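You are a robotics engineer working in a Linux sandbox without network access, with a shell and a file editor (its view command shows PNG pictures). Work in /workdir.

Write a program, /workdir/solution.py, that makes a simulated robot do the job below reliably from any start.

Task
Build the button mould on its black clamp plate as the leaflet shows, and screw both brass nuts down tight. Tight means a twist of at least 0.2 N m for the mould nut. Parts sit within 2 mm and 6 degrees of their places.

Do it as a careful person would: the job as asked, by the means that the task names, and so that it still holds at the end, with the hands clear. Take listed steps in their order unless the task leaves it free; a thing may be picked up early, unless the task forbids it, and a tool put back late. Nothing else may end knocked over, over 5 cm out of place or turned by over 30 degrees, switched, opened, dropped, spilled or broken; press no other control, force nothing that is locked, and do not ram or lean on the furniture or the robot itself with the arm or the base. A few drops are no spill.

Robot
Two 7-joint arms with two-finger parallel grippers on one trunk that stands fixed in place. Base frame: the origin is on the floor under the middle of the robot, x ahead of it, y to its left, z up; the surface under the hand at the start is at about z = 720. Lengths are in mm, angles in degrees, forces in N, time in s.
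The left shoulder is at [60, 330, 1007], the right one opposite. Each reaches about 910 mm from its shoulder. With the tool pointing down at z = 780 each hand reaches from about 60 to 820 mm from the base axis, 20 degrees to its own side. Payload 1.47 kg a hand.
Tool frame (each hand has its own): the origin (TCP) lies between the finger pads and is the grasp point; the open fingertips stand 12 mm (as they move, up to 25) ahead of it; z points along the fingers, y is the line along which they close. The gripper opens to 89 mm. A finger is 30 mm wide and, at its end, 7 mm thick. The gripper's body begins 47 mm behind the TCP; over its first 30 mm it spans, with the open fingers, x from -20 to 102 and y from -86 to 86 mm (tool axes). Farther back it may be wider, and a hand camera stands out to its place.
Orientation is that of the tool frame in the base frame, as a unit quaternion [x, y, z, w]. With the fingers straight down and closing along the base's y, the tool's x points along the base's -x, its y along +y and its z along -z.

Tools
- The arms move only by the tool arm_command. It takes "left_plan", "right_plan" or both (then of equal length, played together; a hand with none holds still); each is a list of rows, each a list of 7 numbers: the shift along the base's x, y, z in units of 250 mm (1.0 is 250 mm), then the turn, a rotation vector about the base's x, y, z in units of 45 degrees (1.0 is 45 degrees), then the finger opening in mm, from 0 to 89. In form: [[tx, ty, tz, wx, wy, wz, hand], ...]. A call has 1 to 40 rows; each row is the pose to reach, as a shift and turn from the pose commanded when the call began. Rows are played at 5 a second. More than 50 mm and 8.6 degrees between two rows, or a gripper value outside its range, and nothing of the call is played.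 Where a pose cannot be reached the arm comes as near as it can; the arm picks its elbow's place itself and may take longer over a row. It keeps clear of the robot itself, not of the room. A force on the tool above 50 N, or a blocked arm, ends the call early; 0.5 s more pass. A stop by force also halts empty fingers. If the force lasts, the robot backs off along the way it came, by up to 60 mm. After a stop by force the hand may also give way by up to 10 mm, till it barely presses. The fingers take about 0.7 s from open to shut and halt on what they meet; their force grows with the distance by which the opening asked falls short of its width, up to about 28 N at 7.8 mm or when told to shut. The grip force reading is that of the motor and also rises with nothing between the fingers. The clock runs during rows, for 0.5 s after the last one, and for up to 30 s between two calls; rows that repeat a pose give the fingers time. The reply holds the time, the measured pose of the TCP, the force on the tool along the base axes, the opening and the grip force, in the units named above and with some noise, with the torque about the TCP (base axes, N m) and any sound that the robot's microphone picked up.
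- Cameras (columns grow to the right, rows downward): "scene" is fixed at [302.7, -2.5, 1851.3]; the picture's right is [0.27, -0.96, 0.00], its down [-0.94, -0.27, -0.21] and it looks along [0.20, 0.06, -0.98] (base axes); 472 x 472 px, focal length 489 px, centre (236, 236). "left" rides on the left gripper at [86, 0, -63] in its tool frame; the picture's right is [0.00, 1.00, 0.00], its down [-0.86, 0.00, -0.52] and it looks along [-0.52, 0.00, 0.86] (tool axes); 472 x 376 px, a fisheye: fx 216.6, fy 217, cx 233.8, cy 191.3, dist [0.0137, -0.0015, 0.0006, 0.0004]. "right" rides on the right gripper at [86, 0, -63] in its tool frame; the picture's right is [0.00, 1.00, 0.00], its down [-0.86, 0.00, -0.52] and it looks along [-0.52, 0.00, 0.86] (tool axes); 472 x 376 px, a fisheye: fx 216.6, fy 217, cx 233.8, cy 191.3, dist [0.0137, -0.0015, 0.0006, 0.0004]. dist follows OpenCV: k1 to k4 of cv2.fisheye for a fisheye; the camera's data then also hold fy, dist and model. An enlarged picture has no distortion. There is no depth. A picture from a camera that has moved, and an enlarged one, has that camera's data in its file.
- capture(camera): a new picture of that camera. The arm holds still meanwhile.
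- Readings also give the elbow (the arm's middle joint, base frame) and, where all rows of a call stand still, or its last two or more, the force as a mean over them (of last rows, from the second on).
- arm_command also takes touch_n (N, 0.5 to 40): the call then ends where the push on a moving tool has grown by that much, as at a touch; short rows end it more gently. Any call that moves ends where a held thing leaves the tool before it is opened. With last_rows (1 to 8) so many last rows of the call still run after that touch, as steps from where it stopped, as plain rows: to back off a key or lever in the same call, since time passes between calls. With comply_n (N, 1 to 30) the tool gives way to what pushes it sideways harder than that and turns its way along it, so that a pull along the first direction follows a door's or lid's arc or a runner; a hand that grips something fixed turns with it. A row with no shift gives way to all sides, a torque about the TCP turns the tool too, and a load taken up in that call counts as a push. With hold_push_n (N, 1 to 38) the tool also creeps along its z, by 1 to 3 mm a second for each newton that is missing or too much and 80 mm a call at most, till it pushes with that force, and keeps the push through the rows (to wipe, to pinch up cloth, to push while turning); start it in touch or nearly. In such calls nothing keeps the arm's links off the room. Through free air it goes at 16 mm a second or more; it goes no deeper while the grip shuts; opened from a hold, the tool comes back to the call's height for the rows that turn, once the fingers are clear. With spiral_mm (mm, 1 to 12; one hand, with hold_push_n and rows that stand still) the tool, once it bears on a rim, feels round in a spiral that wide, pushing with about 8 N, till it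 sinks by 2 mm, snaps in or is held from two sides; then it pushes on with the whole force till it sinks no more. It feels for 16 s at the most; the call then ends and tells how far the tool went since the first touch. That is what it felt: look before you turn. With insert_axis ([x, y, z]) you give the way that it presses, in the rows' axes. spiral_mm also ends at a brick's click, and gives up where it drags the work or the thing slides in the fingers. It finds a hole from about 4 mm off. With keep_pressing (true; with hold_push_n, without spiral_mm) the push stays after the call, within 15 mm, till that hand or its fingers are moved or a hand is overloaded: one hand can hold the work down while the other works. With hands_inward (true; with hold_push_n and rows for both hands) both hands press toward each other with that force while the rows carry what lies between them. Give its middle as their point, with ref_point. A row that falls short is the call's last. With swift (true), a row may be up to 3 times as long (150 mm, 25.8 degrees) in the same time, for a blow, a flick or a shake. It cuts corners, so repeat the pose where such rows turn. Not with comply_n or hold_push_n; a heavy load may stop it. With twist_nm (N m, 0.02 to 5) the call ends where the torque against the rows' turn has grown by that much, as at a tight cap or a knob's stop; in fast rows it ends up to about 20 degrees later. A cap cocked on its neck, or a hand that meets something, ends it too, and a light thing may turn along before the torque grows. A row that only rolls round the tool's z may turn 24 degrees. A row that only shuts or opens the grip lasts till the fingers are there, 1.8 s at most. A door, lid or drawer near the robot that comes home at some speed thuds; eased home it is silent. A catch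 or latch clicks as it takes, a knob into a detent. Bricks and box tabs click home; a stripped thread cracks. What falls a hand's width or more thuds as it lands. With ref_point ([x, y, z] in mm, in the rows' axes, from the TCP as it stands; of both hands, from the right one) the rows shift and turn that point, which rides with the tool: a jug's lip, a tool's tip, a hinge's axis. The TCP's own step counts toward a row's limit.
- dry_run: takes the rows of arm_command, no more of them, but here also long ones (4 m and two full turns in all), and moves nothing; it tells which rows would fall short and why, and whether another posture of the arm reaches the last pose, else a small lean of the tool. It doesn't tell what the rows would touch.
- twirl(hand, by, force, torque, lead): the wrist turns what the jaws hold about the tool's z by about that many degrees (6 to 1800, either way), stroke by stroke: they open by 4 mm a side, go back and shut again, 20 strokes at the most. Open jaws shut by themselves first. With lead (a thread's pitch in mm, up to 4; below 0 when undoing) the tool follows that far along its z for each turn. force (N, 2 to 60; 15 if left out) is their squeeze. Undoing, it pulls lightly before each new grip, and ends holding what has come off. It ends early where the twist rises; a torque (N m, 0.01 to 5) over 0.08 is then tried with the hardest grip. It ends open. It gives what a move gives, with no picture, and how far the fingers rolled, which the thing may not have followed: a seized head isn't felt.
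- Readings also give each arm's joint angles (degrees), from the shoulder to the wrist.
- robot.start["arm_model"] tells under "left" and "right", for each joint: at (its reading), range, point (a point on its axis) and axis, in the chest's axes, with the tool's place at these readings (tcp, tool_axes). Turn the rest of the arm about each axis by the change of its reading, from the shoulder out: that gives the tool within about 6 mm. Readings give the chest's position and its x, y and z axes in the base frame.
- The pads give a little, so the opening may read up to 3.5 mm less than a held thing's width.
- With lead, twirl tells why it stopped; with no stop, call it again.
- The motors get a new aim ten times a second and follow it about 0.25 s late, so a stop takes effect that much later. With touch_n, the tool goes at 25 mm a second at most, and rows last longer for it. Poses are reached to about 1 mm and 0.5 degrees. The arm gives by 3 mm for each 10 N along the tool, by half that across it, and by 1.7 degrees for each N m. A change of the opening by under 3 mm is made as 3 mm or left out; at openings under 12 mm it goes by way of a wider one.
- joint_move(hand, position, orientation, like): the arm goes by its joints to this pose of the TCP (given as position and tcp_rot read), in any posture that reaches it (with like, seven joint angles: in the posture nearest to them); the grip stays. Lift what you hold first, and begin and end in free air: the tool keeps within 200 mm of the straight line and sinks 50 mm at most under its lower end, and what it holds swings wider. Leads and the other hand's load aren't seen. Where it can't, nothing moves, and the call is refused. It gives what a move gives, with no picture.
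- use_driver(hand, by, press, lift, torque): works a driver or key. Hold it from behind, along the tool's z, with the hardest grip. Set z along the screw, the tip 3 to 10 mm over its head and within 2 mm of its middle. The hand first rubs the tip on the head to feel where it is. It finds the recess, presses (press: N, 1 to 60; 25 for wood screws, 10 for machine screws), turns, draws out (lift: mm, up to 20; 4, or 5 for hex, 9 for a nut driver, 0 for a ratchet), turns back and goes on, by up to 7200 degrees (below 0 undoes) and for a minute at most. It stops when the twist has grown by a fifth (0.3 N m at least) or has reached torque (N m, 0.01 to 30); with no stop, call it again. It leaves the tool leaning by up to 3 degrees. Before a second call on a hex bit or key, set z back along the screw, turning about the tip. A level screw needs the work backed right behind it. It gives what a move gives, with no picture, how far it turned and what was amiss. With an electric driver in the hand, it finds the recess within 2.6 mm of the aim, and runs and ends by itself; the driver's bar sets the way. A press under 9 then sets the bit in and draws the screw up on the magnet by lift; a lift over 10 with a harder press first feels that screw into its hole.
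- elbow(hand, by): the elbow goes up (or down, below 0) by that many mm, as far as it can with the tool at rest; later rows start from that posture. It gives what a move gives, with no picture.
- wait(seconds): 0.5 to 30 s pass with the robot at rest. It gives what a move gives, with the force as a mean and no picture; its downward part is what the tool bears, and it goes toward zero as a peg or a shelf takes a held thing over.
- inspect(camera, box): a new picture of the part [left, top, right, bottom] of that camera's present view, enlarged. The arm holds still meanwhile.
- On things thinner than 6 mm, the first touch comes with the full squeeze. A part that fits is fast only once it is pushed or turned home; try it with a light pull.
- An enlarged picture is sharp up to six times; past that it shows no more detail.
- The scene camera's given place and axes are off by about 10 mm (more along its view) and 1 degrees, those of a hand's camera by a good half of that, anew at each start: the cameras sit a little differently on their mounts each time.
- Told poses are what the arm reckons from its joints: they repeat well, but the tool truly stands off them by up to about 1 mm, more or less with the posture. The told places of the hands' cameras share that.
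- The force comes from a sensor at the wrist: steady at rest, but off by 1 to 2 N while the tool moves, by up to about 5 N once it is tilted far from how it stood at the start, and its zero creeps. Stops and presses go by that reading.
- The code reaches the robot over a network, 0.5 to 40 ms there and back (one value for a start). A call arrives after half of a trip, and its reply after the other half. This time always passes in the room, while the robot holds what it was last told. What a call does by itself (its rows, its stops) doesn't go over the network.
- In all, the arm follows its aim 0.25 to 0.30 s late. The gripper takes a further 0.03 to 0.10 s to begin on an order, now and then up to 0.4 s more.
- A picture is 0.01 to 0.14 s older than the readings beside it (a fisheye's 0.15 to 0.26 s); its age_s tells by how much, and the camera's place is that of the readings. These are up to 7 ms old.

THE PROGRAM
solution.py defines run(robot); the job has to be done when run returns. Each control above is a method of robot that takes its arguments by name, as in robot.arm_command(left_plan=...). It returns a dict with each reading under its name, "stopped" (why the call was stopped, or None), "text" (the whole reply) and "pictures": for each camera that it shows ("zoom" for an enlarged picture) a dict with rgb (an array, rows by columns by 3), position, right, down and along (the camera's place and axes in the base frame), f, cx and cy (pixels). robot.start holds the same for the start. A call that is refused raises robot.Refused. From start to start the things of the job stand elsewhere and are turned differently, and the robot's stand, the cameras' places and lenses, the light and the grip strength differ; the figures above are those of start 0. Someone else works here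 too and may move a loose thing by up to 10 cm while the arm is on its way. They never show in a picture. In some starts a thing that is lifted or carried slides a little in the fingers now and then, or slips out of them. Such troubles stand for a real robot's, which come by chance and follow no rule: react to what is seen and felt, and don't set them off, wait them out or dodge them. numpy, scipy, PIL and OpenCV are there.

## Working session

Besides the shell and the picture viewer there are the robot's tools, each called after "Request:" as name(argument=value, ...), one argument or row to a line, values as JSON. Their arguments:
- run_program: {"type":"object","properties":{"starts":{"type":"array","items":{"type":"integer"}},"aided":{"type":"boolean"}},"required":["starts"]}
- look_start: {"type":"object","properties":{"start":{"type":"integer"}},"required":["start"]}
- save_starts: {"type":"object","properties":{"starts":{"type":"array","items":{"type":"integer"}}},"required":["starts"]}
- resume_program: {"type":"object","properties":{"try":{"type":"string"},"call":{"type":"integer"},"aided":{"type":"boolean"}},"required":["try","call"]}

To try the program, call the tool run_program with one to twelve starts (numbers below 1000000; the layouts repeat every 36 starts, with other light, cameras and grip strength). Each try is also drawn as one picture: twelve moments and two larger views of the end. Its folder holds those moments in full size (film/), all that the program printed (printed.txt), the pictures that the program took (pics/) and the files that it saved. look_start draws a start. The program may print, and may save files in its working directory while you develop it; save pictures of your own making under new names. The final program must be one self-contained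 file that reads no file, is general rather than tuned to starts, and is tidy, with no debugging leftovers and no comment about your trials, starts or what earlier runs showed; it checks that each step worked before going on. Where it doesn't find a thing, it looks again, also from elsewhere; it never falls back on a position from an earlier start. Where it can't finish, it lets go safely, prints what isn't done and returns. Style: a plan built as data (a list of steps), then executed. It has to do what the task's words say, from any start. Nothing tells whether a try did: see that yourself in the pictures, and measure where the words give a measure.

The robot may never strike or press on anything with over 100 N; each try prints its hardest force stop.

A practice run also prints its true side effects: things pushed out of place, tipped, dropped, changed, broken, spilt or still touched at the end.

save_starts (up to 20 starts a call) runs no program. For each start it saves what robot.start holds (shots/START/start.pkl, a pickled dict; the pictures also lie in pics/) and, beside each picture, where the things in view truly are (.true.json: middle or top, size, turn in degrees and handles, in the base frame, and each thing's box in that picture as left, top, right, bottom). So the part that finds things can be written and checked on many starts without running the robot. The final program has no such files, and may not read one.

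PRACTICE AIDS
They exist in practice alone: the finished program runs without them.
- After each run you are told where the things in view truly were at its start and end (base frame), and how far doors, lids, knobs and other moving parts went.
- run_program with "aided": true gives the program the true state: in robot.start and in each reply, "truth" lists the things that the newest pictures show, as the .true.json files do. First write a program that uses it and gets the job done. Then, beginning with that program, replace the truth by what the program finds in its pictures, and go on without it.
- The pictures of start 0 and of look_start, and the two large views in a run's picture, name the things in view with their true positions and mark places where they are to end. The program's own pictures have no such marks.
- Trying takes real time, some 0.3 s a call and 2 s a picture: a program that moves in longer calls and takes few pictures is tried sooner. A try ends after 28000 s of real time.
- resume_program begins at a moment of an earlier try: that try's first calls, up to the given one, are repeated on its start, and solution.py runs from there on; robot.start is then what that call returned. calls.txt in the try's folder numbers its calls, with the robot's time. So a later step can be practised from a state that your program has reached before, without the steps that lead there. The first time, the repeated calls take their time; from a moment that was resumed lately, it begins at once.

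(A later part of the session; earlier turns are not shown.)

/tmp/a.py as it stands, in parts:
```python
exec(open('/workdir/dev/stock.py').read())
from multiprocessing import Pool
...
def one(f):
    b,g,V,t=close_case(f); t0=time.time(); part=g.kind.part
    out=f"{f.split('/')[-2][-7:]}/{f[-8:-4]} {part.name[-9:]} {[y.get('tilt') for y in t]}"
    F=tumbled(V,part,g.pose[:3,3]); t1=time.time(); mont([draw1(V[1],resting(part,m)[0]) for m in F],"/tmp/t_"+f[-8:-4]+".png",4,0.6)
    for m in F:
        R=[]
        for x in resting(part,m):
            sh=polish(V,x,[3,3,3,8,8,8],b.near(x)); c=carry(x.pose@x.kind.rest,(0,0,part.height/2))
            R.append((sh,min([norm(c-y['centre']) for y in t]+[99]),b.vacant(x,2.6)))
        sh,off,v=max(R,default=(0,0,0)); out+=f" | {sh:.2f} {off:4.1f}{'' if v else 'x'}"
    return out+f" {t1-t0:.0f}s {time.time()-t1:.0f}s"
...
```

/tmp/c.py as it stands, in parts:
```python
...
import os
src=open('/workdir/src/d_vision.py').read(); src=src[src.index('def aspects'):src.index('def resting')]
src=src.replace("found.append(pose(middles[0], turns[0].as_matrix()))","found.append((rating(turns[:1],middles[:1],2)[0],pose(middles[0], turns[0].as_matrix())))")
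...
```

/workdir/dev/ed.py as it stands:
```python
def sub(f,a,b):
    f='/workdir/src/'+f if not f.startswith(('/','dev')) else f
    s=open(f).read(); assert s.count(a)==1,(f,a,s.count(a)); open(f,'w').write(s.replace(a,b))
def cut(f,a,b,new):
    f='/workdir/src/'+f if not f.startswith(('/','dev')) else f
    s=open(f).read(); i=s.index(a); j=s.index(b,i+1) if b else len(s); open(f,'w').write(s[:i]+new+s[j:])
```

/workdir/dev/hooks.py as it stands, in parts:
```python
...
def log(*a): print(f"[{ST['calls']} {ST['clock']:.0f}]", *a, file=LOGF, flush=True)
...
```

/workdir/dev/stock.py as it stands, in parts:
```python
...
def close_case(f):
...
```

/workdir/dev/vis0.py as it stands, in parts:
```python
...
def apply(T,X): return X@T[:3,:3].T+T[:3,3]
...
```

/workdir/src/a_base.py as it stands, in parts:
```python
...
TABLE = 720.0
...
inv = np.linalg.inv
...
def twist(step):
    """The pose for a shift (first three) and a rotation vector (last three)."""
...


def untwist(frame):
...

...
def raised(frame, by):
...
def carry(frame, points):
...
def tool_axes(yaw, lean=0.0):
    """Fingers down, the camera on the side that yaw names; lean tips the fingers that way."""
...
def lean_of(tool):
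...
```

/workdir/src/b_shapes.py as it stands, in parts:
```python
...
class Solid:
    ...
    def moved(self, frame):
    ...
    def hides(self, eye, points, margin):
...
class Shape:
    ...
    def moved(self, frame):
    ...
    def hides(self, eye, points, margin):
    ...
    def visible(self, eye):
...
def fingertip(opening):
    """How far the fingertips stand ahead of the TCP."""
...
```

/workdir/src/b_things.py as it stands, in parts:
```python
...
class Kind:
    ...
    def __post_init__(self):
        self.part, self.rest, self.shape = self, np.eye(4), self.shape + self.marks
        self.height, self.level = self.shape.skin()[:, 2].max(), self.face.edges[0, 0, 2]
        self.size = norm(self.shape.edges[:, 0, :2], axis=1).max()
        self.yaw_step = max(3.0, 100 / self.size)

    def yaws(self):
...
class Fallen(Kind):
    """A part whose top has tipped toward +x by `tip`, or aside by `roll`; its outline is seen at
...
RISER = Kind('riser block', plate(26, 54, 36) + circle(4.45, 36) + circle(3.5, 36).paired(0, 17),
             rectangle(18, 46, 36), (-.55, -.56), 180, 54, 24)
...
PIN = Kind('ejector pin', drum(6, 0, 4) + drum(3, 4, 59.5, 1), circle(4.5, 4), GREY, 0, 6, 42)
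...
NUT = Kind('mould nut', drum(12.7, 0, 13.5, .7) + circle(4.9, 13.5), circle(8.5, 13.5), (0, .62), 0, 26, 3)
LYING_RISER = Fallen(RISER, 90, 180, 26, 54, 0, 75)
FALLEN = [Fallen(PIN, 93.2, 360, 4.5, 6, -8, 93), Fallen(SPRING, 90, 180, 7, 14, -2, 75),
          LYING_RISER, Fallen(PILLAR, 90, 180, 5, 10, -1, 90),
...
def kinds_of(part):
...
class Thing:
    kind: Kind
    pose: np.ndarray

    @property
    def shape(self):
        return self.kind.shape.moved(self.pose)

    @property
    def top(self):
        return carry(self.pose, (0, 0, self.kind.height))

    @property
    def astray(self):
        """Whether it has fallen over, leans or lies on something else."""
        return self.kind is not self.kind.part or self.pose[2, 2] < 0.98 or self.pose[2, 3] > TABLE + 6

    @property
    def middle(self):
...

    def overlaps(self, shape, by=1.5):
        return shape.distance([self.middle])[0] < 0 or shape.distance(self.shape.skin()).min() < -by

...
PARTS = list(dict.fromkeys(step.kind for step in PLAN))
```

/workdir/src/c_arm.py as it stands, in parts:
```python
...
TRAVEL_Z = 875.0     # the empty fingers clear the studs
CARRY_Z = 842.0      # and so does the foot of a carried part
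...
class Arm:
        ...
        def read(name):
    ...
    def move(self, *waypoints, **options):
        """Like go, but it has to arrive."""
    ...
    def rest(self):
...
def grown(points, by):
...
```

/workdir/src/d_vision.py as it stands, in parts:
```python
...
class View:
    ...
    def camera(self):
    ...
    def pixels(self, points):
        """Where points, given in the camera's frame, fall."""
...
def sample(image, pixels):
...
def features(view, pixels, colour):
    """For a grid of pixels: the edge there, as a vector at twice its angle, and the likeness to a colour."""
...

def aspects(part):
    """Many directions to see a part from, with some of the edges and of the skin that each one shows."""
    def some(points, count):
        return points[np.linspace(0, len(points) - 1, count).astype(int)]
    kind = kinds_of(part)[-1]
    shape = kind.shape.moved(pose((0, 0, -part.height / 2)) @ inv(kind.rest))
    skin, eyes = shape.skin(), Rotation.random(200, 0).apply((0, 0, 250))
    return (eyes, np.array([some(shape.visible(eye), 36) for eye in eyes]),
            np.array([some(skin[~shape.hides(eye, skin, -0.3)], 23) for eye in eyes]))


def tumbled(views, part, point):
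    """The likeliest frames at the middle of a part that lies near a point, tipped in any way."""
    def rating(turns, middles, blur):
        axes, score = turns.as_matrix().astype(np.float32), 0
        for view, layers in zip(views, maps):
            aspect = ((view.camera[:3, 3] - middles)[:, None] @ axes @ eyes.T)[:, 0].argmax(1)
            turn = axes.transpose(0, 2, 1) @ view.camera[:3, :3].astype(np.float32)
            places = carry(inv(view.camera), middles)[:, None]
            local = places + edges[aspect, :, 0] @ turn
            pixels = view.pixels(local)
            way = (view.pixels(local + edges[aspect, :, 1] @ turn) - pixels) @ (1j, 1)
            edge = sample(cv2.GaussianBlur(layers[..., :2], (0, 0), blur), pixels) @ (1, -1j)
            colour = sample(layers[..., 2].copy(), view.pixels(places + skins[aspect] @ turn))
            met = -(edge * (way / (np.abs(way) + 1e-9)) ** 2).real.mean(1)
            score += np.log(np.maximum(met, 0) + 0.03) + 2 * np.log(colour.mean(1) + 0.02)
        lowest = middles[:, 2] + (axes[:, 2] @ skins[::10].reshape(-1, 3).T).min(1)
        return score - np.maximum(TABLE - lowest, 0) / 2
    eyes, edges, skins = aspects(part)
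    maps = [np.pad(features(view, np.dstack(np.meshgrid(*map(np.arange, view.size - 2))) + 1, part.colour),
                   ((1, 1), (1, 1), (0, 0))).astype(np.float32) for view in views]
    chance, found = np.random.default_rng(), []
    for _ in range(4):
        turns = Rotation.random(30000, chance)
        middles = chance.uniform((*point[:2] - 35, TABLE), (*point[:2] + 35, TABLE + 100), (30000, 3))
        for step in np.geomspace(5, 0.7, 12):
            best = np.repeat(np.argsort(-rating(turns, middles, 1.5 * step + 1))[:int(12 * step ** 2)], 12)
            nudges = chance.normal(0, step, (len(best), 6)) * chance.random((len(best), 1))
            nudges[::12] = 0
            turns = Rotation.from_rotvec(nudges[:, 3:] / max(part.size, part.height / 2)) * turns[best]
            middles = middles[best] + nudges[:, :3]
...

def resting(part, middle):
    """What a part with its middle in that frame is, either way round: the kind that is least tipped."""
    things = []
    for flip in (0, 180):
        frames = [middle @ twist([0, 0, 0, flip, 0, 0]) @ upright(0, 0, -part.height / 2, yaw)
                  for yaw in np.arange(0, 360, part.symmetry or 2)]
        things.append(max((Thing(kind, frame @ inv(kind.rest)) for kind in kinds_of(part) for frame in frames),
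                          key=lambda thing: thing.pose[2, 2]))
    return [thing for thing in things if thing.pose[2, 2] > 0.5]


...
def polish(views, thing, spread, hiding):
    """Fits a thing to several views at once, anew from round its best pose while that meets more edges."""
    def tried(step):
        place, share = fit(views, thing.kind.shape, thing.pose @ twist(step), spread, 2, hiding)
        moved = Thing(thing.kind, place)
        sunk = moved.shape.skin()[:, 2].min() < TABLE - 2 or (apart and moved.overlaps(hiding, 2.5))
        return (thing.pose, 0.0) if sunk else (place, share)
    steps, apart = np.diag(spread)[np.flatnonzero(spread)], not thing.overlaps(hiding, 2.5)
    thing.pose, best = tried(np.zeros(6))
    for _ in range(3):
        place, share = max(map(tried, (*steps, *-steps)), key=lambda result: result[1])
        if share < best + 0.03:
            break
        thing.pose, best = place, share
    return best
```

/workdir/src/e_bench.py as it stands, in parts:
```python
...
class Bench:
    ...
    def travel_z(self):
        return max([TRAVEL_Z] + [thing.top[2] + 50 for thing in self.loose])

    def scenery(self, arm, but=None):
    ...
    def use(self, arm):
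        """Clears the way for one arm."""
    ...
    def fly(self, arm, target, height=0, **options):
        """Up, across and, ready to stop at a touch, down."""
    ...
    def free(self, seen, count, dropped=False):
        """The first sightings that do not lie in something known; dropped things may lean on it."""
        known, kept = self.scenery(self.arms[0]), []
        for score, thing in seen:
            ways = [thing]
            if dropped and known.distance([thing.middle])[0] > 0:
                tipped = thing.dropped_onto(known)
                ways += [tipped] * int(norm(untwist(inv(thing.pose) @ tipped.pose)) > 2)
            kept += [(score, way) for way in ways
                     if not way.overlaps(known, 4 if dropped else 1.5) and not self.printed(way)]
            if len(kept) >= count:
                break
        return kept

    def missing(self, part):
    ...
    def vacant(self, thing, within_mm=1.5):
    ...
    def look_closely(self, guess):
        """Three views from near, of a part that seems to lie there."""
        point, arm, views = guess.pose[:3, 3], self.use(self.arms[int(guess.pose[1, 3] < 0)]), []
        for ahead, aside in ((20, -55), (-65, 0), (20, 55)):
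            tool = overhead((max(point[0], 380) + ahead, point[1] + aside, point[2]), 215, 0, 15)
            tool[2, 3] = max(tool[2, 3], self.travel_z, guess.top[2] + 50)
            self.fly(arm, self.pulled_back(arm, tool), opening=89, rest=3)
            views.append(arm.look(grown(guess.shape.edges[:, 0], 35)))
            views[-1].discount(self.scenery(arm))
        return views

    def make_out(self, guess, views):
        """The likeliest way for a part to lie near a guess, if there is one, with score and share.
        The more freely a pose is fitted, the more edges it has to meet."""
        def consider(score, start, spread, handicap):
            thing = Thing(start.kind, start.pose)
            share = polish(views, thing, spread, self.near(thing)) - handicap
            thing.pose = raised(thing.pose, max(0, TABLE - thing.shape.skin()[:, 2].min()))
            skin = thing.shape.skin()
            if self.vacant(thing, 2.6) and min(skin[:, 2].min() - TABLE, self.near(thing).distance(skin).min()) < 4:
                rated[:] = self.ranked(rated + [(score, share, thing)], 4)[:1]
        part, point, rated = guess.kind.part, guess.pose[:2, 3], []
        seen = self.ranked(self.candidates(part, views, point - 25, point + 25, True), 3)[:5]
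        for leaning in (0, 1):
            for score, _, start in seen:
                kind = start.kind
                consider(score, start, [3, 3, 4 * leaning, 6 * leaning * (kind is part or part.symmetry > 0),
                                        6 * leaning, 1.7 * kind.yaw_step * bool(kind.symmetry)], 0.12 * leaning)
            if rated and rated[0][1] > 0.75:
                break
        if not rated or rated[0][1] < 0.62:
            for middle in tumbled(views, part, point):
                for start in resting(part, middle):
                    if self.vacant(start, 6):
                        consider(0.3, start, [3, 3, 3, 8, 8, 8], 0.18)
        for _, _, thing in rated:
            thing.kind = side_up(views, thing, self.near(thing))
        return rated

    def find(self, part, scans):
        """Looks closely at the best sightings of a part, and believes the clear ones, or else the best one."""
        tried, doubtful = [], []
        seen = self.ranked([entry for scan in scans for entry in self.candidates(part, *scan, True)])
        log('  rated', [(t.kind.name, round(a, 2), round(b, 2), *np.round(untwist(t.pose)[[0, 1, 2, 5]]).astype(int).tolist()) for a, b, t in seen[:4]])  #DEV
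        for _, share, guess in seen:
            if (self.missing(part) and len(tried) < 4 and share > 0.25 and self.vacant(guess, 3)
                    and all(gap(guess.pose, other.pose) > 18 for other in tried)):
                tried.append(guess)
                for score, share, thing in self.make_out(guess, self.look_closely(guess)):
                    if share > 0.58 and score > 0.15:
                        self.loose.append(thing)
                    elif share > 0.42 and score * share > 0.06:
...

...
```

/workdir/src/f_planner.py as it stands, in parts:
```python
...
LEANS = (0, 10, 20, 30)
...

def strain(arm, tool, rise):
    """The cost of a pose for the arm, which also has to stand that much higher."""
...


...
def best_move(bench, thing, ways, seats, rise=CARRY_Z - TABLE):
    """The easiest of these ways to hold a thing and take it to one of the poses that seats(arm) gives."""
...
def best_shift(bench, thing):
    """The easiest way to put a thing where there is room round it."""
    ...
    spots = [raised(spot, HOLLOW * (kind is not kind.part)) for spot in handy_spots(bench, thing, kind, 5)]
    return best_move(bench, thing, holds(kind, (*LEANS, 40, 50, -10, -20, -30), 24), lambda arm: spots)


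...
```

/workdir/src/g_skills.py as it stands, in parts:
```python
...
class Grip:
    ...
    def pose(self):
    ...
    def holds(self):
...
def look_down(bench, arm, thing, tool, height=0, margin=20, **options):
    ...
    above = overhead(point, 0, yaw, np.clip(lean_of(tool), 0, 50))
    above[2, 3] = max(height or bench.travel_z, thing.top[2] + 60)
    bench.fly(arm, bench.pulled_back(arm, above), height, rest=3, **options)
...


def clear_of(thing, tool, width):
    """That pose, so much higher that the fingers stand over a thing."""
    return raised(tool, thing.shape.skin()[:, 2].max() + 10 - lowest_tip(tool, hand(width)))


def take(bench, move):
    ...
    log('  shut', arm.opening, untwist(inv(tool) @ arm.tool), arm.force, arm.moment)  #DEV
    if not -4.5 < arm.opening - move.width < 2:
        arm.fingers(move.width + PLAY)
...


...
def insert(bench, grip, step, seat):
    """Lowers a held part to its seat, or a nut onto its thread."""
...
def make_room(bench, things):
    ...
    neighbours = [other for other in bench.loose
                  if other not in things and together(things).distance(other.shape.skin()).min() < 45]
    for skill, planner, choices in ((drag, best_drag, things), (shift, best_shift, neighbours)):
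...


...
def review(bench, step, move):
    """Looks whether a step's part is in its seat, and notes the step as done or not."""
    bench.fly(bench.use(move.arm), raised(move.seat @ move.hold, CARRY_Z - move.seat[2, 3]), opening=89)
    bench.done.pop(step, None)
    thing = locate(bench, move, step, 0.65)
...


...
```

View /tmp/m.png

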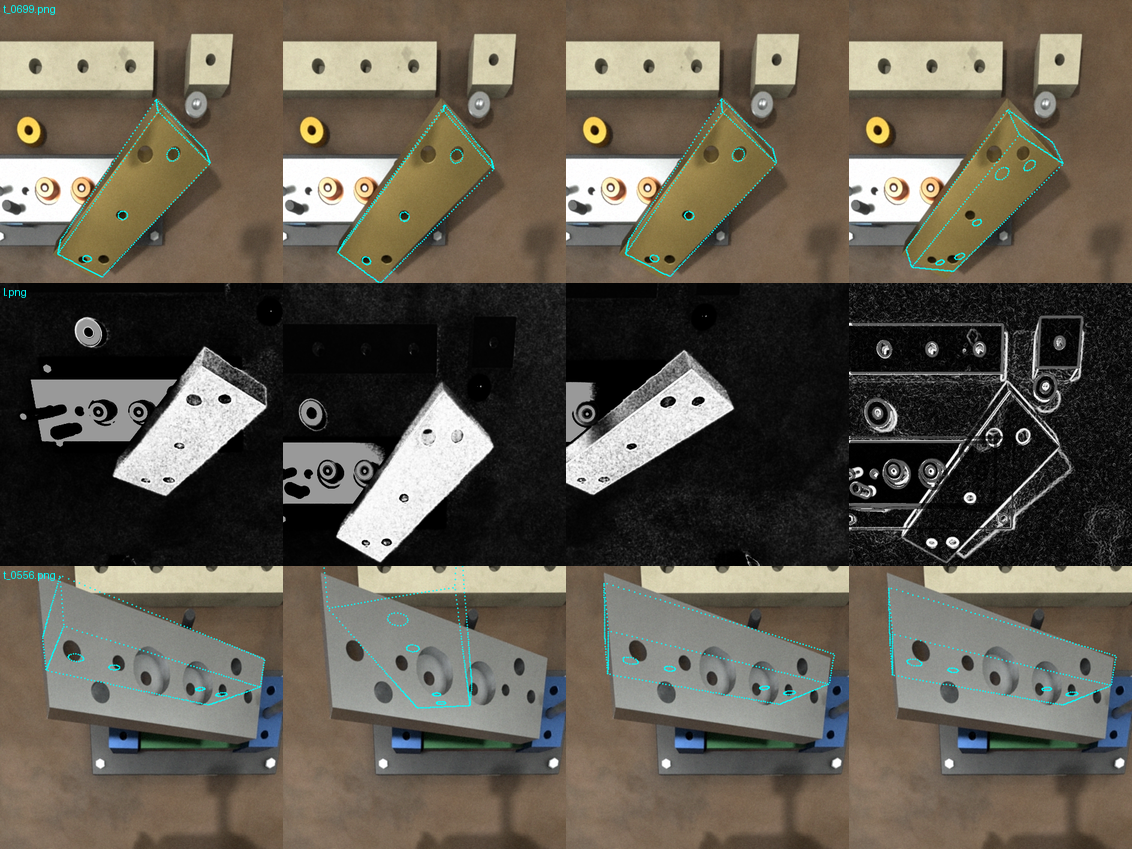

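```bash
cd /workdir; python - <<'E'
import sys; sys.path.insert(0,'/workdir/dev')
from ed import *
cut('d_vision.py','def aspects(','def resting(','''def aspects(part):
    """Many directions to see a part from, and for each some points: on its edges, on its skin, and just beside it."""
    def some(points, count):
        return points[np.linspace(0, len(points) - 1, count).astype(int)]
    kind = kinds_of(part)[-1]
    shape = kind.shape.moved(pose((0, 0, -part.height / 2)) @ inv(kind.rest))
    skin, halo, eyes = shape.skin(), grown(shape.skin()[::3], 5), Rotation.random(200, 0).apply((0, 0, 250))
    return (eyes, np.array([some(shape.visible(eye), 36) for eye in eyes]),
            np.array([some(skin[~shape.hides(eye, skin, -0.3)], 17) for eye in eyes]),
            np.array([some(halo[~shape.hides(eye, 2 * halo - eye, 2)], 23) for eye in eyes]))


def tumbled(views, part, point):
    """Likely frames at the middle of a part that lies near a point, tipped in any way. Each is
    bred from random ones: the best are kept and nudged, by less and less."""
    def rating(turns, middles, blur):
        axes, score = turns.as_matrix(), 0
        for view, layers in zip(views, maps):
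            aspect = (((view.camera[:3, 3] - middles)[:, None] @ axes)[:, 0] @ eyes.T).argmax(1)
            turn, places = axes.transpose(0, 2, 1) @ view.camera[:3, :3], carry(inv(view.camera), middles)[:, None]
            on_edge, ahead, on_skin, beside = (view.pixels(places + points[aspect] @ turn)
                                               for points in (edges[:, :, 0], edges.sum(2), skins, halos))
            way = (ahead - on_edge) @ (1j, 1)
            edge = sample(cv2.GaussianBlur(layers[..., :2], (0, 0), blur), on_edge) @ (1, -1j)
            met = -(edge * (way / (np.abs(way) + 1e-9)) ** 2).real.mean(1)
            inside, outside = (sample(layers[..., 2].copy(), pixels).mean(1) for pixels in (on_skin, beside))
            score += np.log((np.maximum(met, 0) + 0.03) * (inside + 0.02) ** 2 * (1.1 - outside) ** 2)
        lowest = middles[:, 2] + (axes[:, 2] @ skins[::10].reshape(-1, 3).T).min(1)
        return score - np.maximum(TABLE - lowest, 0) / 2
    eyes, edges, skins, halos = aspects(part)
    radii = np.hypot(skins[..., [1, 2, 0]], skins[..., [2, 0, 1]]).max((0, 1))
    maps = [np.pad(features(view, np.dstack(np.meshgrid(*map(np.arange, view.size - 2))) + 1, part.colour),
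                   ((1, 1), (1, 1), (0, 0))).astype(np.float32) for view in views]
    chance, reach, found = np.random.default_rng(), 30 + part.size / 3, []
    for _ in range(4):
        turns = Rotation.random(30000, chance)
        middles = chance.uniform((*point - reach, TABLE), (*point + reach, TABLE + 110), (30000, 3))
        for step in np.geomspace(6, 0.7, 16):
            best = np.repeat(np.argsort(-rating(turns, middles, 1.5 * step + 1))[:int(12 * step ** 2)], 12)
            nudges = chance.normal(0, 2 * step, (len(best), 6)) * chance.random((len(best), 1)) ** 2
            nudges[::12] = 0
            turns, middles = turns[best] * Rotation.from_rotvec(nudges[:, 3:] / radii), middles[best] + nudges[:, :3]
        found.append(pose(middles[0], turns[0].as_matrix()))
    return found


''')
sub('b_things.py',"        self.yaw_step = max(3.0, 100 / self.size)\n","        self.yaw_step = max(3.0, 100 / self.size)\n")
sub('b_things.py',"    def overlaps(self, shape, by=1.5):\n","    @property\n    def give(self):\n        \"\"\"How deep it may seem to lie in something else; the holes of a plate take in a stud.\"\"\"\n        return 5.6 if self.kind.part.symmetry else 2.6\n\n    def overlaps(self, shape, by=1.5):\n")
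sub('d_vision.py',"moved.overlaps(hiding, 2.5))","moved.overlaps(hiding, thing.give))")
sub('d_vision.py',"not thing.overlaps(hiding, 2.5)","not thing.overlaps(hiding, thing.give)")
sub('e_bench.py',"self.vacant(thing, 2.6) and","self.vacant(thing, thing.give) and")
sub('e_bench.py',"self.vacant(start, 6):","self.vacant(start, start.give + 4):")
sub('e_bench.py',"self.vacant(guess, 3)\n","self.vacant(guess, guess.give + 0.4)\n")
sub('e_bench.py',"not way.overlaps(known, 4 if dropped else 1.5)","not way.overlaps(known, way.give + 1.4 if dropped else 1.5)")
E
sed -i 's/tumbled(V,part,g.pose\[:3,3\])/tumbled(V,part,g.pose[:2,3])/; s/b.vacant(x,2.6)/b.vacant(x,x.give)/' /tmp/a.py /tmp/c.py
export OMP_NUM_THREADS=1 OPENBLAS_NUM_THREADS=1; python /tmp/a.py runs/037_start44/close_{0699,0556,0550,0798,0857,0982,1044}.pkl runs/034_start38/close_{0290,0296,0384,0391,0397}.pkl runs/036_start48/close_{0126,0251}.pkl
```

```text
start44/0699 ity plate [38] | 0.89  0.8 | 0.89  0.8 | 0.89  0.8 | 0.89  0.8 7s 16s
start44/0556 ore plate [25] | 0.25 15.4 | 0.92  0.7 | 0.93  0.7 | 0.92  0.7 7s 15s
start44/0550 ore plate [25] | 0.40 69.7x | 0.46 74.4 | 0.37 84.5x | 0.43 74.2 6s 24s
start44/0798 ity plate [38] | 0.93  0.8 | 0.93  0.8 | 0.93  0.8 | 0.93  0.8 7s 13s
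start44/0857 ity plate [38] | 0.95  0.7 | 0.93  1.2 | 0.94  0.7 | 0.95  0.7 6s 15s
start44/0982 ity plate [38] | 0.91  0.7 | 0.91  0.7 | 0.91  0.7 | 0.91  0.7 6s 13s
start44/1044 ity plate [38] | 0.95  1.0 | 0.95  1.0 | 0.95  1.0 | 0.95  1.0 6s 15s
start38/0290 ner plate [59] | 0.84  0.3 | 0.84  0.3 | 0.68  5.0 | 0.84  0.4 6s 14s
start38/0296 ner plate [59] | 0.45 32.4 | 0.86  0.4 | 0.86  0.4 | 0.87  0.4 6s 9s
start38/0384 ner plate [59] | 0.84  0.5 | 0.84  0.5 | 0.84  0.5 | 0.84  0.5 6s 10s
start38/0391 ner plate [59] | 0.84  0.8 | 0.56  5.7 | 0.84  0.8 | 0.84  0.8 6s 10s
start38/0397 ner plate [59] | 0.85  0.7 | 0.85  0.7 | 0.85  0.7 | 0.85  0.7 8s 10s
start48/0126 ector pin [39, 0] | 0.93  1.0 | 0.92  1.0 | 0.92  1.0 | 0.93  1.0 6s 11s
start48/0251 ector pin [39, 0] | 0.84  1.0 | 0.84  1.0 | 0.83  1.5 | 0.84  1.0 6s 5s
```

```bash
cd /workdir; python - <<'E'
import sys; sys.path.insert(0,'/workdir/dev')
from ed import *
sub('d_vision.py',"    chance, reach, found = np.random.default_rng(), 30 + part.size / 3, []\n","    chance, reach = np.random.default_rng(), 30 + part.size / 3\n")
sub('d_vision.py',"        found.append(pose(middles[0], turns[0].as_matrix()))\n    return found\n","        yield pose(middles[0], turns[0].as_matrix())\n")
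sub('e_bench.py',"""        if not rated or rated[0][1] < 0.62:
            for middle in tumbled(views, part, point):
                for start in resting(part, middle):
                    if self.vacant(start, start.give + 4):
                        consider(0.3, start, [3, 3, 3, 8, 8, 8], 0.18)
""","""        for middle in tumbled(views, part, point):
            if rated and rated[0][1] > 0.62:
                break
            for start in resting(part, middle):
                if self.vacant(start, start.give + 4):
                    consider(0.3, start, [3, 3, 3, 8, 8, 8], 0.18)
""")
# lazily: one search per round
cut('d_vision.py',"    chance, reach = np.random","def resting(","""    chance, reach = np.random.default_rng(), 30 + part.size / 3
    turns = Rotation.random(30000, chance)
    middles = chance.uniform((*point - reach, TABLE), (*point + reach, TABLE + 110), (30000, 3))
    for step in np.geomspace(6, 0.7, 16):
        best = np.repeat(np.argsort(-rating(turns, middles, 1.5 * step + 1))[:int(12 * step ** 2)], 12)
        nudges = chance.normal(0, 2 * step, (len(best), 6)) * chance.random((len(best), 1)) ** 2
        nudges[::12] = 0
        turns, middles = turns[best] * Rotation.from_rotvec(nudges[:, 3:] / radii), middles[best] + nudges[:, :3]
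    return pose(middles[0], turns[0].as_matrix())


""")
sub('d_vision.py','''"""Likely frames at the middle of a part that lies near a point, tipped in any way. Each is
    bred from random ones''','''"""A likely frame at the middle of a part that lies near a point, tipped in any way. It is
    bred from random ones''')
sub('e_bench.py',"""        for middle in tumbled(views, part, point):
            if rated and rated[0][1] > 0.62:
                break
            for start in resting(part, middle):
""","""        for _ in range(3):
            if rated and rated[0][1] > 0.62:
                break
            for start in resting(part, tumbled(views, part, point)):
""")
sub('e_bench.py',"""        return max([TRAVEL_Z] + [thing.top[2] + 50 for thing in self.loose])
""","""        \"\"\"Clear of what is known, and of a dropped plate that may stand up anywhere.\"\"\"
        lost = bool(self.loose) and not self.move and any(self.missing(part) for part in PARTS if part.size > 50)
        return max([TRAVEL_Z + 60 * lost] + [thing.summit + 50 for thing in self.loose])
""")
sub('b_things.py',"    @property\n    def astray(self):","    @property\n    def summit(self):\n        return carry(self.pose, self.kind.skin)[:, 2].max()\n\n    @property\n    def astray(self):")
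sub('b_things.py',"        self.height, self.level = self.shape.skin()[:, 2].max(), self.face.edges[0, 0, 2]\n","        self.skin = self.shape.skin()\n        self.height, self.level = self.skin[:, 2].max(), self.face.edges[0, 0, 2]\n")
sub('e_bench.py',"guess.top[2] + 50)","guess.summit + 50)")
sub('e_bench.py',"grown(guess.shape.edges[:, 0], 35)","grown(guess.shape.edges[:, 0], max(35, 0.7 * guess.kind.part.size))")
sub('g_skills.py',"thing.top[2] + 60)","thing.summit + 60)")
sub('g_skills.py',"thing.shape.skin()[:, 2].max() + 10","thing.summit + 10")
sub('g_skills.py',"""    bench.fly(bench.use(move.arm), raised(move.seat @ move.hold, CARRY_Z - move.seat[2, 3]), opening=89)
""","""    height = CARRY_Z + bench.travel_z - TRAVEL_Z
    bench.fly(bench.use(move.arm), raised(move.seat @ move.hold, height - move.seat[2, 3]), opening=89)
""")
sub('g_skills.py',"if not -4.5 < arm.opening - move.width < 2:","if not max(2, move.width - 4.5) < arm.opening < move.width + 2:")
sub('f_planner.py',"def strain(arm","""def pinches(kind):
    \"\"\"Ways to hold a lying pin that has no room beside it: by the rim of its head, over its shaft.\"\"\"
    for yaw, lean, back in itertools.product((90, 270), (0, 20, 30, 40, 50), (0, 3)):
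        axes = kind.rest[:3, :3] @ twist([0, 0, 0, 0, -90, 0])[:3, :3] @ tool_axes(yaw, lean)
        tips = carry(kind.rest, (0, 0, 2)) - 3.2 * axes[:, 2]
        low = min(15, (tips[2] - 1) / max(axes[2, 0], 0.01))
        yield 15 + back, pose(tips + (15 - low + back) * axes[:, 0] - fingertip(4) * axes[:, 2], axes), 4


def strain(arm""")
sub('f_planner.py',"""    return best_move(bench, thing, holds(kind, (*LEANS, 40, 50, -10, -20, -30), 24), lambda arm: spots)
""","""    ways = [*holds(kind, (*LEANS, 40, 50, -10, -20, -30), 24), *(pinches(kind) if kind is LYING_PIN else ())]
    return best_move(bench, thing, ways, lambda arm: spots)
""")
sub('b_things.py',"LYING_RISER = Fallen(RISER, 90, 180, 26, 54, 0, 75)\nFALLEN = [Fallen(PIN, 93.2, 360, 4.5, 6, -8, 93), ","LYING_PIN, LYING_RISER = Fallen(PIN, 93.2, 360, 4.5, 6, -8, 93), Fallen(RISER, 90, 180, 26, 54, 0, 75)\nFALLEN = [LYING_PIN, ")
sub('g_skills.py',"other.shape.skin()).min() < 45]","other.shape.skin()).min() < 65]")
E
cat > /tmp/b.py <<'E'
exec(open('/workdir/dev/stock.py').read())
for f in ['037_start49/close_0126','037_start49/close_0526','035_start47/close_0154','035_start47/close_0173','035_start47/close_0281','036_start42/close_0331','035_start40/close_0139','036_start48/close_0126','037_start44/close_0699']:
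    b,g,V,t=close_case(f'/workdir/runs/{f}.pkl'); r=b.make_out(g,V)
    if not r: print(f,'none'); continue
    x=r[0][2]; b.loose.append(x); t0=time.time()
    for strip in (0,1):
        if strip: b.loose=[o for o in b.loose if o is x or o.kind is not PIN]
        m=best_shift(b,x); print(f,x.kind.name,round(r[0][1],2),untwist(x.pose).round(),'shift',round(m.cost,1),m.arm and (m.arm.side,m.width,round(lean_of(m.start@m.hold)),round(np.degrees(np.arcsin((m.start@m.hold)[2,1])))),round(time.time()-t0))
        if m.arm: break
E
python /tmp/b.py | grep -v marks
```

```text
037_start49/close_0126 fallen ejector pin 0.58 [841. 119. 720.   0.   0.  70.] shift inf None 2
037_start49/close_0126 fallen ejector pin 0.58 [841. 119. 720.   0.   0.  70.] shift 25.4 ('left', 4, 30, 3) 4
037_start49/close_0526 fallen ejector pin 0.65 [844. 123. 720.   0.   0.  70.] shift 18.6 ('left', 4, 30, 3) 2
035_start47/close_0154 fallen ejector pin 0.7 [792. -19. 720.   0.   0. -84.] shift 18.7 ('right', 4, 30, -3) 2
035_start47/close_0173 fallen ejector pin 0.76 [789. -10. 720.   0.   0. -88.] shift 21.5 ('left', 4, 30, -3) 2
035_start47/close_0281 fallen ejector pin 0.68 [ 766.   13.  720.   -0.   -0. -105.] shift 15.2 ('left', 4, 30, -3) 2
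036_start42/close_0331 fallen ejector pin 0.81 [ 719. -128.  744.    3.   -2. -105.] shift 31.1 ('right', 4, 3, -4) 3
035_start40/close_0139 fallen ejector pin 0.77 [803. -15. 736.   0.   0.  -0.] shift 12.5 ('right', 6, 30, 0) 2
036_start48/close_0126 ejector pin 0.75 [733.  32. 730.  29.  37. 116.] shift 9.7 ('left', 6, 12, 13) 1
037_start44/close_0699 cavity plate 0.76 [599.  47. 800. -46. -17. 134.] shift 6.4 ('right', 54, -28, 23) 3
```

```bash
cd /workdir && wc -l src/*.py && cat dev/build.py && cat dev/hooks.py
```

```text
   83 src/a_base.py
  155 src/b_shapes.py
  193 src/b_things.py
  171 src/c_arm.py
  319 src/d_vision.py
  300 src/e_bench.py
  243 src/f_planner.py
  437 src/g_skills.py
 1901 total
"""build.py final | dev [json cfg]"""
import glob, sys, json, pickle
src = ''.join(open(f).read() for f in sorted(glob.glob('/workdir/src/*.py')))
if sys.argv[1] == 'final':
    out = ''.join(l for l in src.replace("        if not restore(bench):  #DEV\n    ", "").splitlines(True) if not l.rstrip().endswith('#DEV'))
else:
    cfg = json.loads(sys.argv[2]) if len(sys.argv) > 2 else {}
    out = src + open('/workdir/dev/hooks.py').read().replace('@CFG@', json.dumps(cfg))
    if cfg.get('state'): print('resume at call', pickle.load(open(cfg['state'], 'rb'))['calls'])
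compile(out, 'solution.py', 'exec')
open('/workdir/solution.py', 'w').write(out); print(len(out.splitlines()), 'lines')


# ---- dev hooks
import json, os, pickle, time, traceback
np.set_printoptions(precision=2, suppress=True, linewidth=200)
CFG = json.loads('''@CFG@''')
LOGF = open('log.txt', 'w'); ST = dict(calls=0, clock=0.0, pics=0, truth=None, t0=time.time()); VIEWS = []
os.makedirs('ov', exist_ok=True)
def log(*a): print(f"[{ST['calls']} {ST['clock']:.0f}]", *a, file=LOGF, flush=True)
CASES = []
def show(view, tag, *items, hiding=Shape()):
    CASES.append((view.call, tag, next((k for k in KINDS if KINDS[k].shape is items[0][0]), None), items[0][1], [(s.frame, s.half, s.drum) for s in hiding.solids]))
    im = view.rgb.copy(); sc = 1.5
    im = cv2.resize(im, None, fx=sc, fy=sc, interpolation=cv2.INTER_CUBIC)
    for sh, T in items:
        e = sh.visible(carry(inv(T), view.camera[:3, 3])); X = carry(T, e[:, 0]); X = X[view.clear(X, hiding)]
        for u in (view.pixels(carry(inv(view.camera), X)) + .5) * sc - .5:
            cv2.circle(im, (int(round(u[0] * 8)), int(round(u[1] * 8))), 5, (0, 255, 255), -1, cv2.LINE_AA, 3)
    cv2.imwrite(f"ov/{view.call:04d}_{tag}.jpg", im[..., ::-1], [cv2.IMWRITE_JPEG_QUALITY, 88])
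_vi = View.__init__
def _view_init(self, picture, arm):
    _vi(self, picture, arm); self.call = ST['calls']; self.pic, self.at, self.opening = picture, arm.tool, arm.opening
    VIEWS.append(dict({k: v for k, v in picture.items() if k != 'rgb'}, call=self.call, side=arm.side, opening=arm.opening, mount=arm.mount, tool=arm.tool))
View.__init__ = _view_init
class Spy:
    def __init__(s, r): s.r = r; s.start = r.start; s.Refused = r.Refused
    def __getattr__(s, n):
        def call(**k):
            ST['calls'] += 1
            reply = getattr(s.r, n)(**k)
            ST['clock'] = reply.get('clock', ST['clock'])
            if reply.get('truth'): ST['truth'] = reply['truth']
            txt = reply['text']
            if reply.get('stopped') and 'as much as was asked' not in str(reply['stopped']) and 'bears again' not in str(reply['stopped']): log('    !stopped', n, reply['stopped'])
            for key in reply:
                if 'sound' in key or 'heard' in key: log('    !sound', reply[key])
            print(ST['calls'], n, txt, file=RAW, flush=True)
            return reply
        return call
RAW = open('raw.txt', 'w')
KINDS = {k.name: k for k in [CLAMP, RACK, STAND, LEAFLET] + [s.kind for s in PLAN]}
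KINDS.update({i: k for i, k in enumerate(FALLEN)})
def _key(k): return FALLEN.index(k) if k in FALLEN else k.name
def _moves(b): return {PLAN.index(s): (m.arm.side, m.start, m.seat, m.hold, m.width) for s, m in b.done.items()}
def checkpoint(b):
    n = PLAN.index(b.todo[0]); ST['bench'] = b
    if n in ST.setdefault('seen', set()): return
    ST['seen'].add(n)
    ST['armed'] = CFG.get('repeat', 1) * bool(CFG.get('drop')); ST['step'] = b.todo[0]
    pickle.dump(dict(arms=[(a.mount, a.table_chroma, a.aim, a.asked, b.clamp[a], a.tool, a.opening, a.joints) for a in b.arms],
                     fixtures=[(t.kind.name, t.pose) for t in b.fixtures], loose=[(_key(t.kind), t.pose) for t in b.loose],
                     done=n, moves=_moves(b), calls=ST['calls']), open(f"state_{n:02d}.pkl", 'wb'))
    log('checkpoint', n, 'real', round(time.time() - ST['t0']), 'cpu', round(time.process_time()))
    if n >= CFG.get('stop', 99): raise SystemError('dev stop')
def restore(b):
    if not CFG.get('state'): return False
    s = pickle.load(open(CFG['state'], 'rb'))
    for a, v in zip(b.arms, s['arms']): a.mount, a.table_chroma, a.aim, a.asked, b.clamp[a] = v[:5]
    b.fixtures = [Thing(KINDS[k], p) for k, p in s['fixtures']]; b.leaflet, b.rack = b.fixtures[:2]
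    b.loose = [Thing(KINDS[k], p) for k, p in s['loose']]; ST['calls'] = s['calls']
    b.done = {PLAN[i]: Move(0, b.arms[SIDES.index(m[0])], None, *m[1:]) for i, m in s['moves'].items()}
    return True
def truth(robot, side, *names):
    t = robot.capture(camera=side).get('truth') or []
    return [(x['name'], x['centre'], x.get('yaw'), x.get('tilt')) for x in t if any(n in x['name'] for n in names) and 'centre' in x]
_cal = Bench.calibrate
def _calibrate(self, arm, clamp):
    _cal(self, arm, clamp); log('calibrated', arm.side, untwist(arm.mount), untwist(self.clamp[arm]))
Bench.calibrate = _calibrate
def _wrap(name):
    f = getattr(Bench, name)
    def g(self, *a):
        old = list(self.loose); n = ST['calls']
        f(self, *a)
        log('stock', len(self.loose), 'of', len(self.todo), 'gone', [t.kind.name for t in old if t not in self.loose], 'new', [(t.kind.name, *np.round(untwist(t.pose)[[0, 1, 2, 5]]).astype(int).tolist()) for t in self.loose if t not in old and name == 'search'])
    setattr(Bench, name, g)
_wrap('take_stock'); _wrap('search')
def dump(b, scans):
    k = [p.name for p in PARTS if b.missing(p)] + [s.kind.name for s in b.todo[:1]]
    if len(scans) == 1 and CFG.get('drop') and ST['truth']:
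        t = b.arms[0].robot.capture(camera=scans[0][0][0].arm.side).get('truth') or []
        log('TRUTH', [(x['name'], x['centre'], x.get('yaw'), x.get('tilt')) for x in t if x['name'] in k and 'centre' in x])
    pickle.dump(dict(scans=[([v.call for v in views], low, high) for views, low, high in scans], old=[(_key(t.kind), t.pose) for t in b.loose], fixtures=[(x.kind.name, x.pose) for x in b.fixtures], done=[PLAN.index(s) for s in b.done]), open(f"stock_{ST['calls']:04d}.pkl", 'wb'))
def versus(kind, place):
    t = [x for x in ST['truth'] or [] if 'centre' in x and kind.part.name.split()[-1] in x['name']]
    if not t: return ''
    mid = carry(place @ getattr(kind, 'rest', np.eye(4)), (0, 0, kind.part.height / 2))
    x = min(t, key=lambda x: norm(mid - x['centre']))
    return f"truth {(np.array(x['centre']) - mid) @ place[:3, :3]} tilt {x.get('tilt')}"
_run = run
def run(robot):
    if CFG.get('state'):
        s0 = pickle.load(open(os.path.dirname(CFG['state']) + '/start.pkl', 'rb'))
        for k in ('pictures', 'arm_model', 'chest position'): robot.start[k] = s0[k]
    pickle.dump(dict(robot.start), open('start.pkl', 'wb'))
    try:
        if CFG.get('exp'): exec(open(CFG['exp']).read(), globals()); exp(Spy(robot))
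        else: _run(Spy(robot))
    except Exception as e:
        log(traceback.format_exc()); print('EXC', repr(e))
        try: robot.inspect(camera='scene', box=[120, 100, 380, 360])
        except Exception: pass
    log('end real', round(time.time() - ST['t0']), 'cpu', round(time.process_time()))
    pickle.dump(VIEWS, open('views.pkl', 'wb')); pickle.dump(CASES, open('cases.pkl', 'wb'))
# ---- injected drops (development only)
RNG = np.random.default_rng()
_insert, _play = insert, Arm.play
def insert(bench, grip, step, seat):
    if ST.get('armed') and step is ST['step'] and any(n in step.kind.name for n in CFG['drop']):
        ST['armed'] -= 1; ST['width'] = grip.width; ST['fuse'] = int(RNG.integers(2, CFG.get('rows', 17)))
        ST['spot'] = None
        if CFG.get('near') and 'plate' in step.kind.name: ST['spot'] = (bench.clamp[grip.arm] @ pose(step.seat))[:2, 3], RNG.uniform(*CFG['near']); ST['fuse'] = 0
    _insert(bench, grip, step, seat)
def _play_drop(self, poses, opening=None, **options):
    if ST.get('fuse') is None or options:
        ST['fuse'] = None
        return _play(self, poses, opening, **options)
    if ST['spot']:
        d = [norm(p[:2, 3] - ST['spot'][0]) for p in poses]
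        if max(p[2, 3] for p in poses) < 855 or min(d) > ST['spot'][1]: return _play(self, poses, opening, **options)
        ST['fuse'] = min(len(poses) - 1, 1 + next(i for i, x in enumerate(d) if x <= ST['spot'][1] and (poses[i][2, 3] > 855 or i == len(d) - 1)))
    if ST['fuse'] >= len(poses):
        ST['fuse'] -= len(poses); return _play(self, poses, opening, **options)
    k, ST['fuse'] = ST['fuse'], None
    rows = []
    poses = (poses + [poses[-1]] * 2)[:k + 3]
    for i, target in enumerate(poses):
        turn = Rotation.from_matrix(target[:3, :3] @ self.aim[:3, :3].T).as_rotvec(degrees=True)
        rows.append([*((target[:3, 3] - self.aim[:3, 3]) / 250), *(turn / 45), 0 if i < k else min(89, ST['width'] + 8)])
    self.take(self.robot.arm_command(**{f'{self.side}_plan': rows})); self.aim = poses[-1]
    self.fingers(0); log('DROP at', poses[k][:3, 3], 'opening', self.opening)
    return 'injected drop'
if CFG.get('drop'): Arm.play = _play_drop; ATTEMPTS = CFG.get('attempts', 4)
_make_out = Bench.make_out
def _mo(self, guess, views):
    r = _make_out(self, guess, views); name = guess.kind.part.name
    t = [x for x in ST['truth'] or [] if x['name'] == name and 'centre' in x and norm(np.array(x['centre'][:2]) - guess.pose[:2, 3]) < 70]
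    pickle.dump(dict(guess=(_key(guess.kind), guess.pose), views=[v.call for v in views], old=[(_key(x.kind), x.pose) for x in self.loose], done=[PLAN.index(s) for s in self.done],
                     refuted=[(_key(x.kind), x.pose) for x in self.refuted], fixtures=[(x.kind.name, x.pose) for x in self.fixtures], truth=t), open(f"close_{ST['calls']:04d}.pkl", 'wb'))
    for score, share, x in r:
        part = x.pose @ x.kind.rest; show(views[0], 'close', (x.kind.shape, x.pose), hiding=self.near(x))
        log('   close', x.kind.name, round(score, 2), round(share, 2), carry(part, (0, 0, x.kind.part.height / 2)).round(), round(np.degrees(np.arccos(np.clip(part[2, 2], -1, 1)))), 'true', [(y['centre'], y.get('tilt')) for y in t])
    r or log('   close none', name, guess.pose[:3, 3], 'true', [(y['centre'], y.get('tilt')) for y in t])
    return r
Bench.make_out = _mo
```

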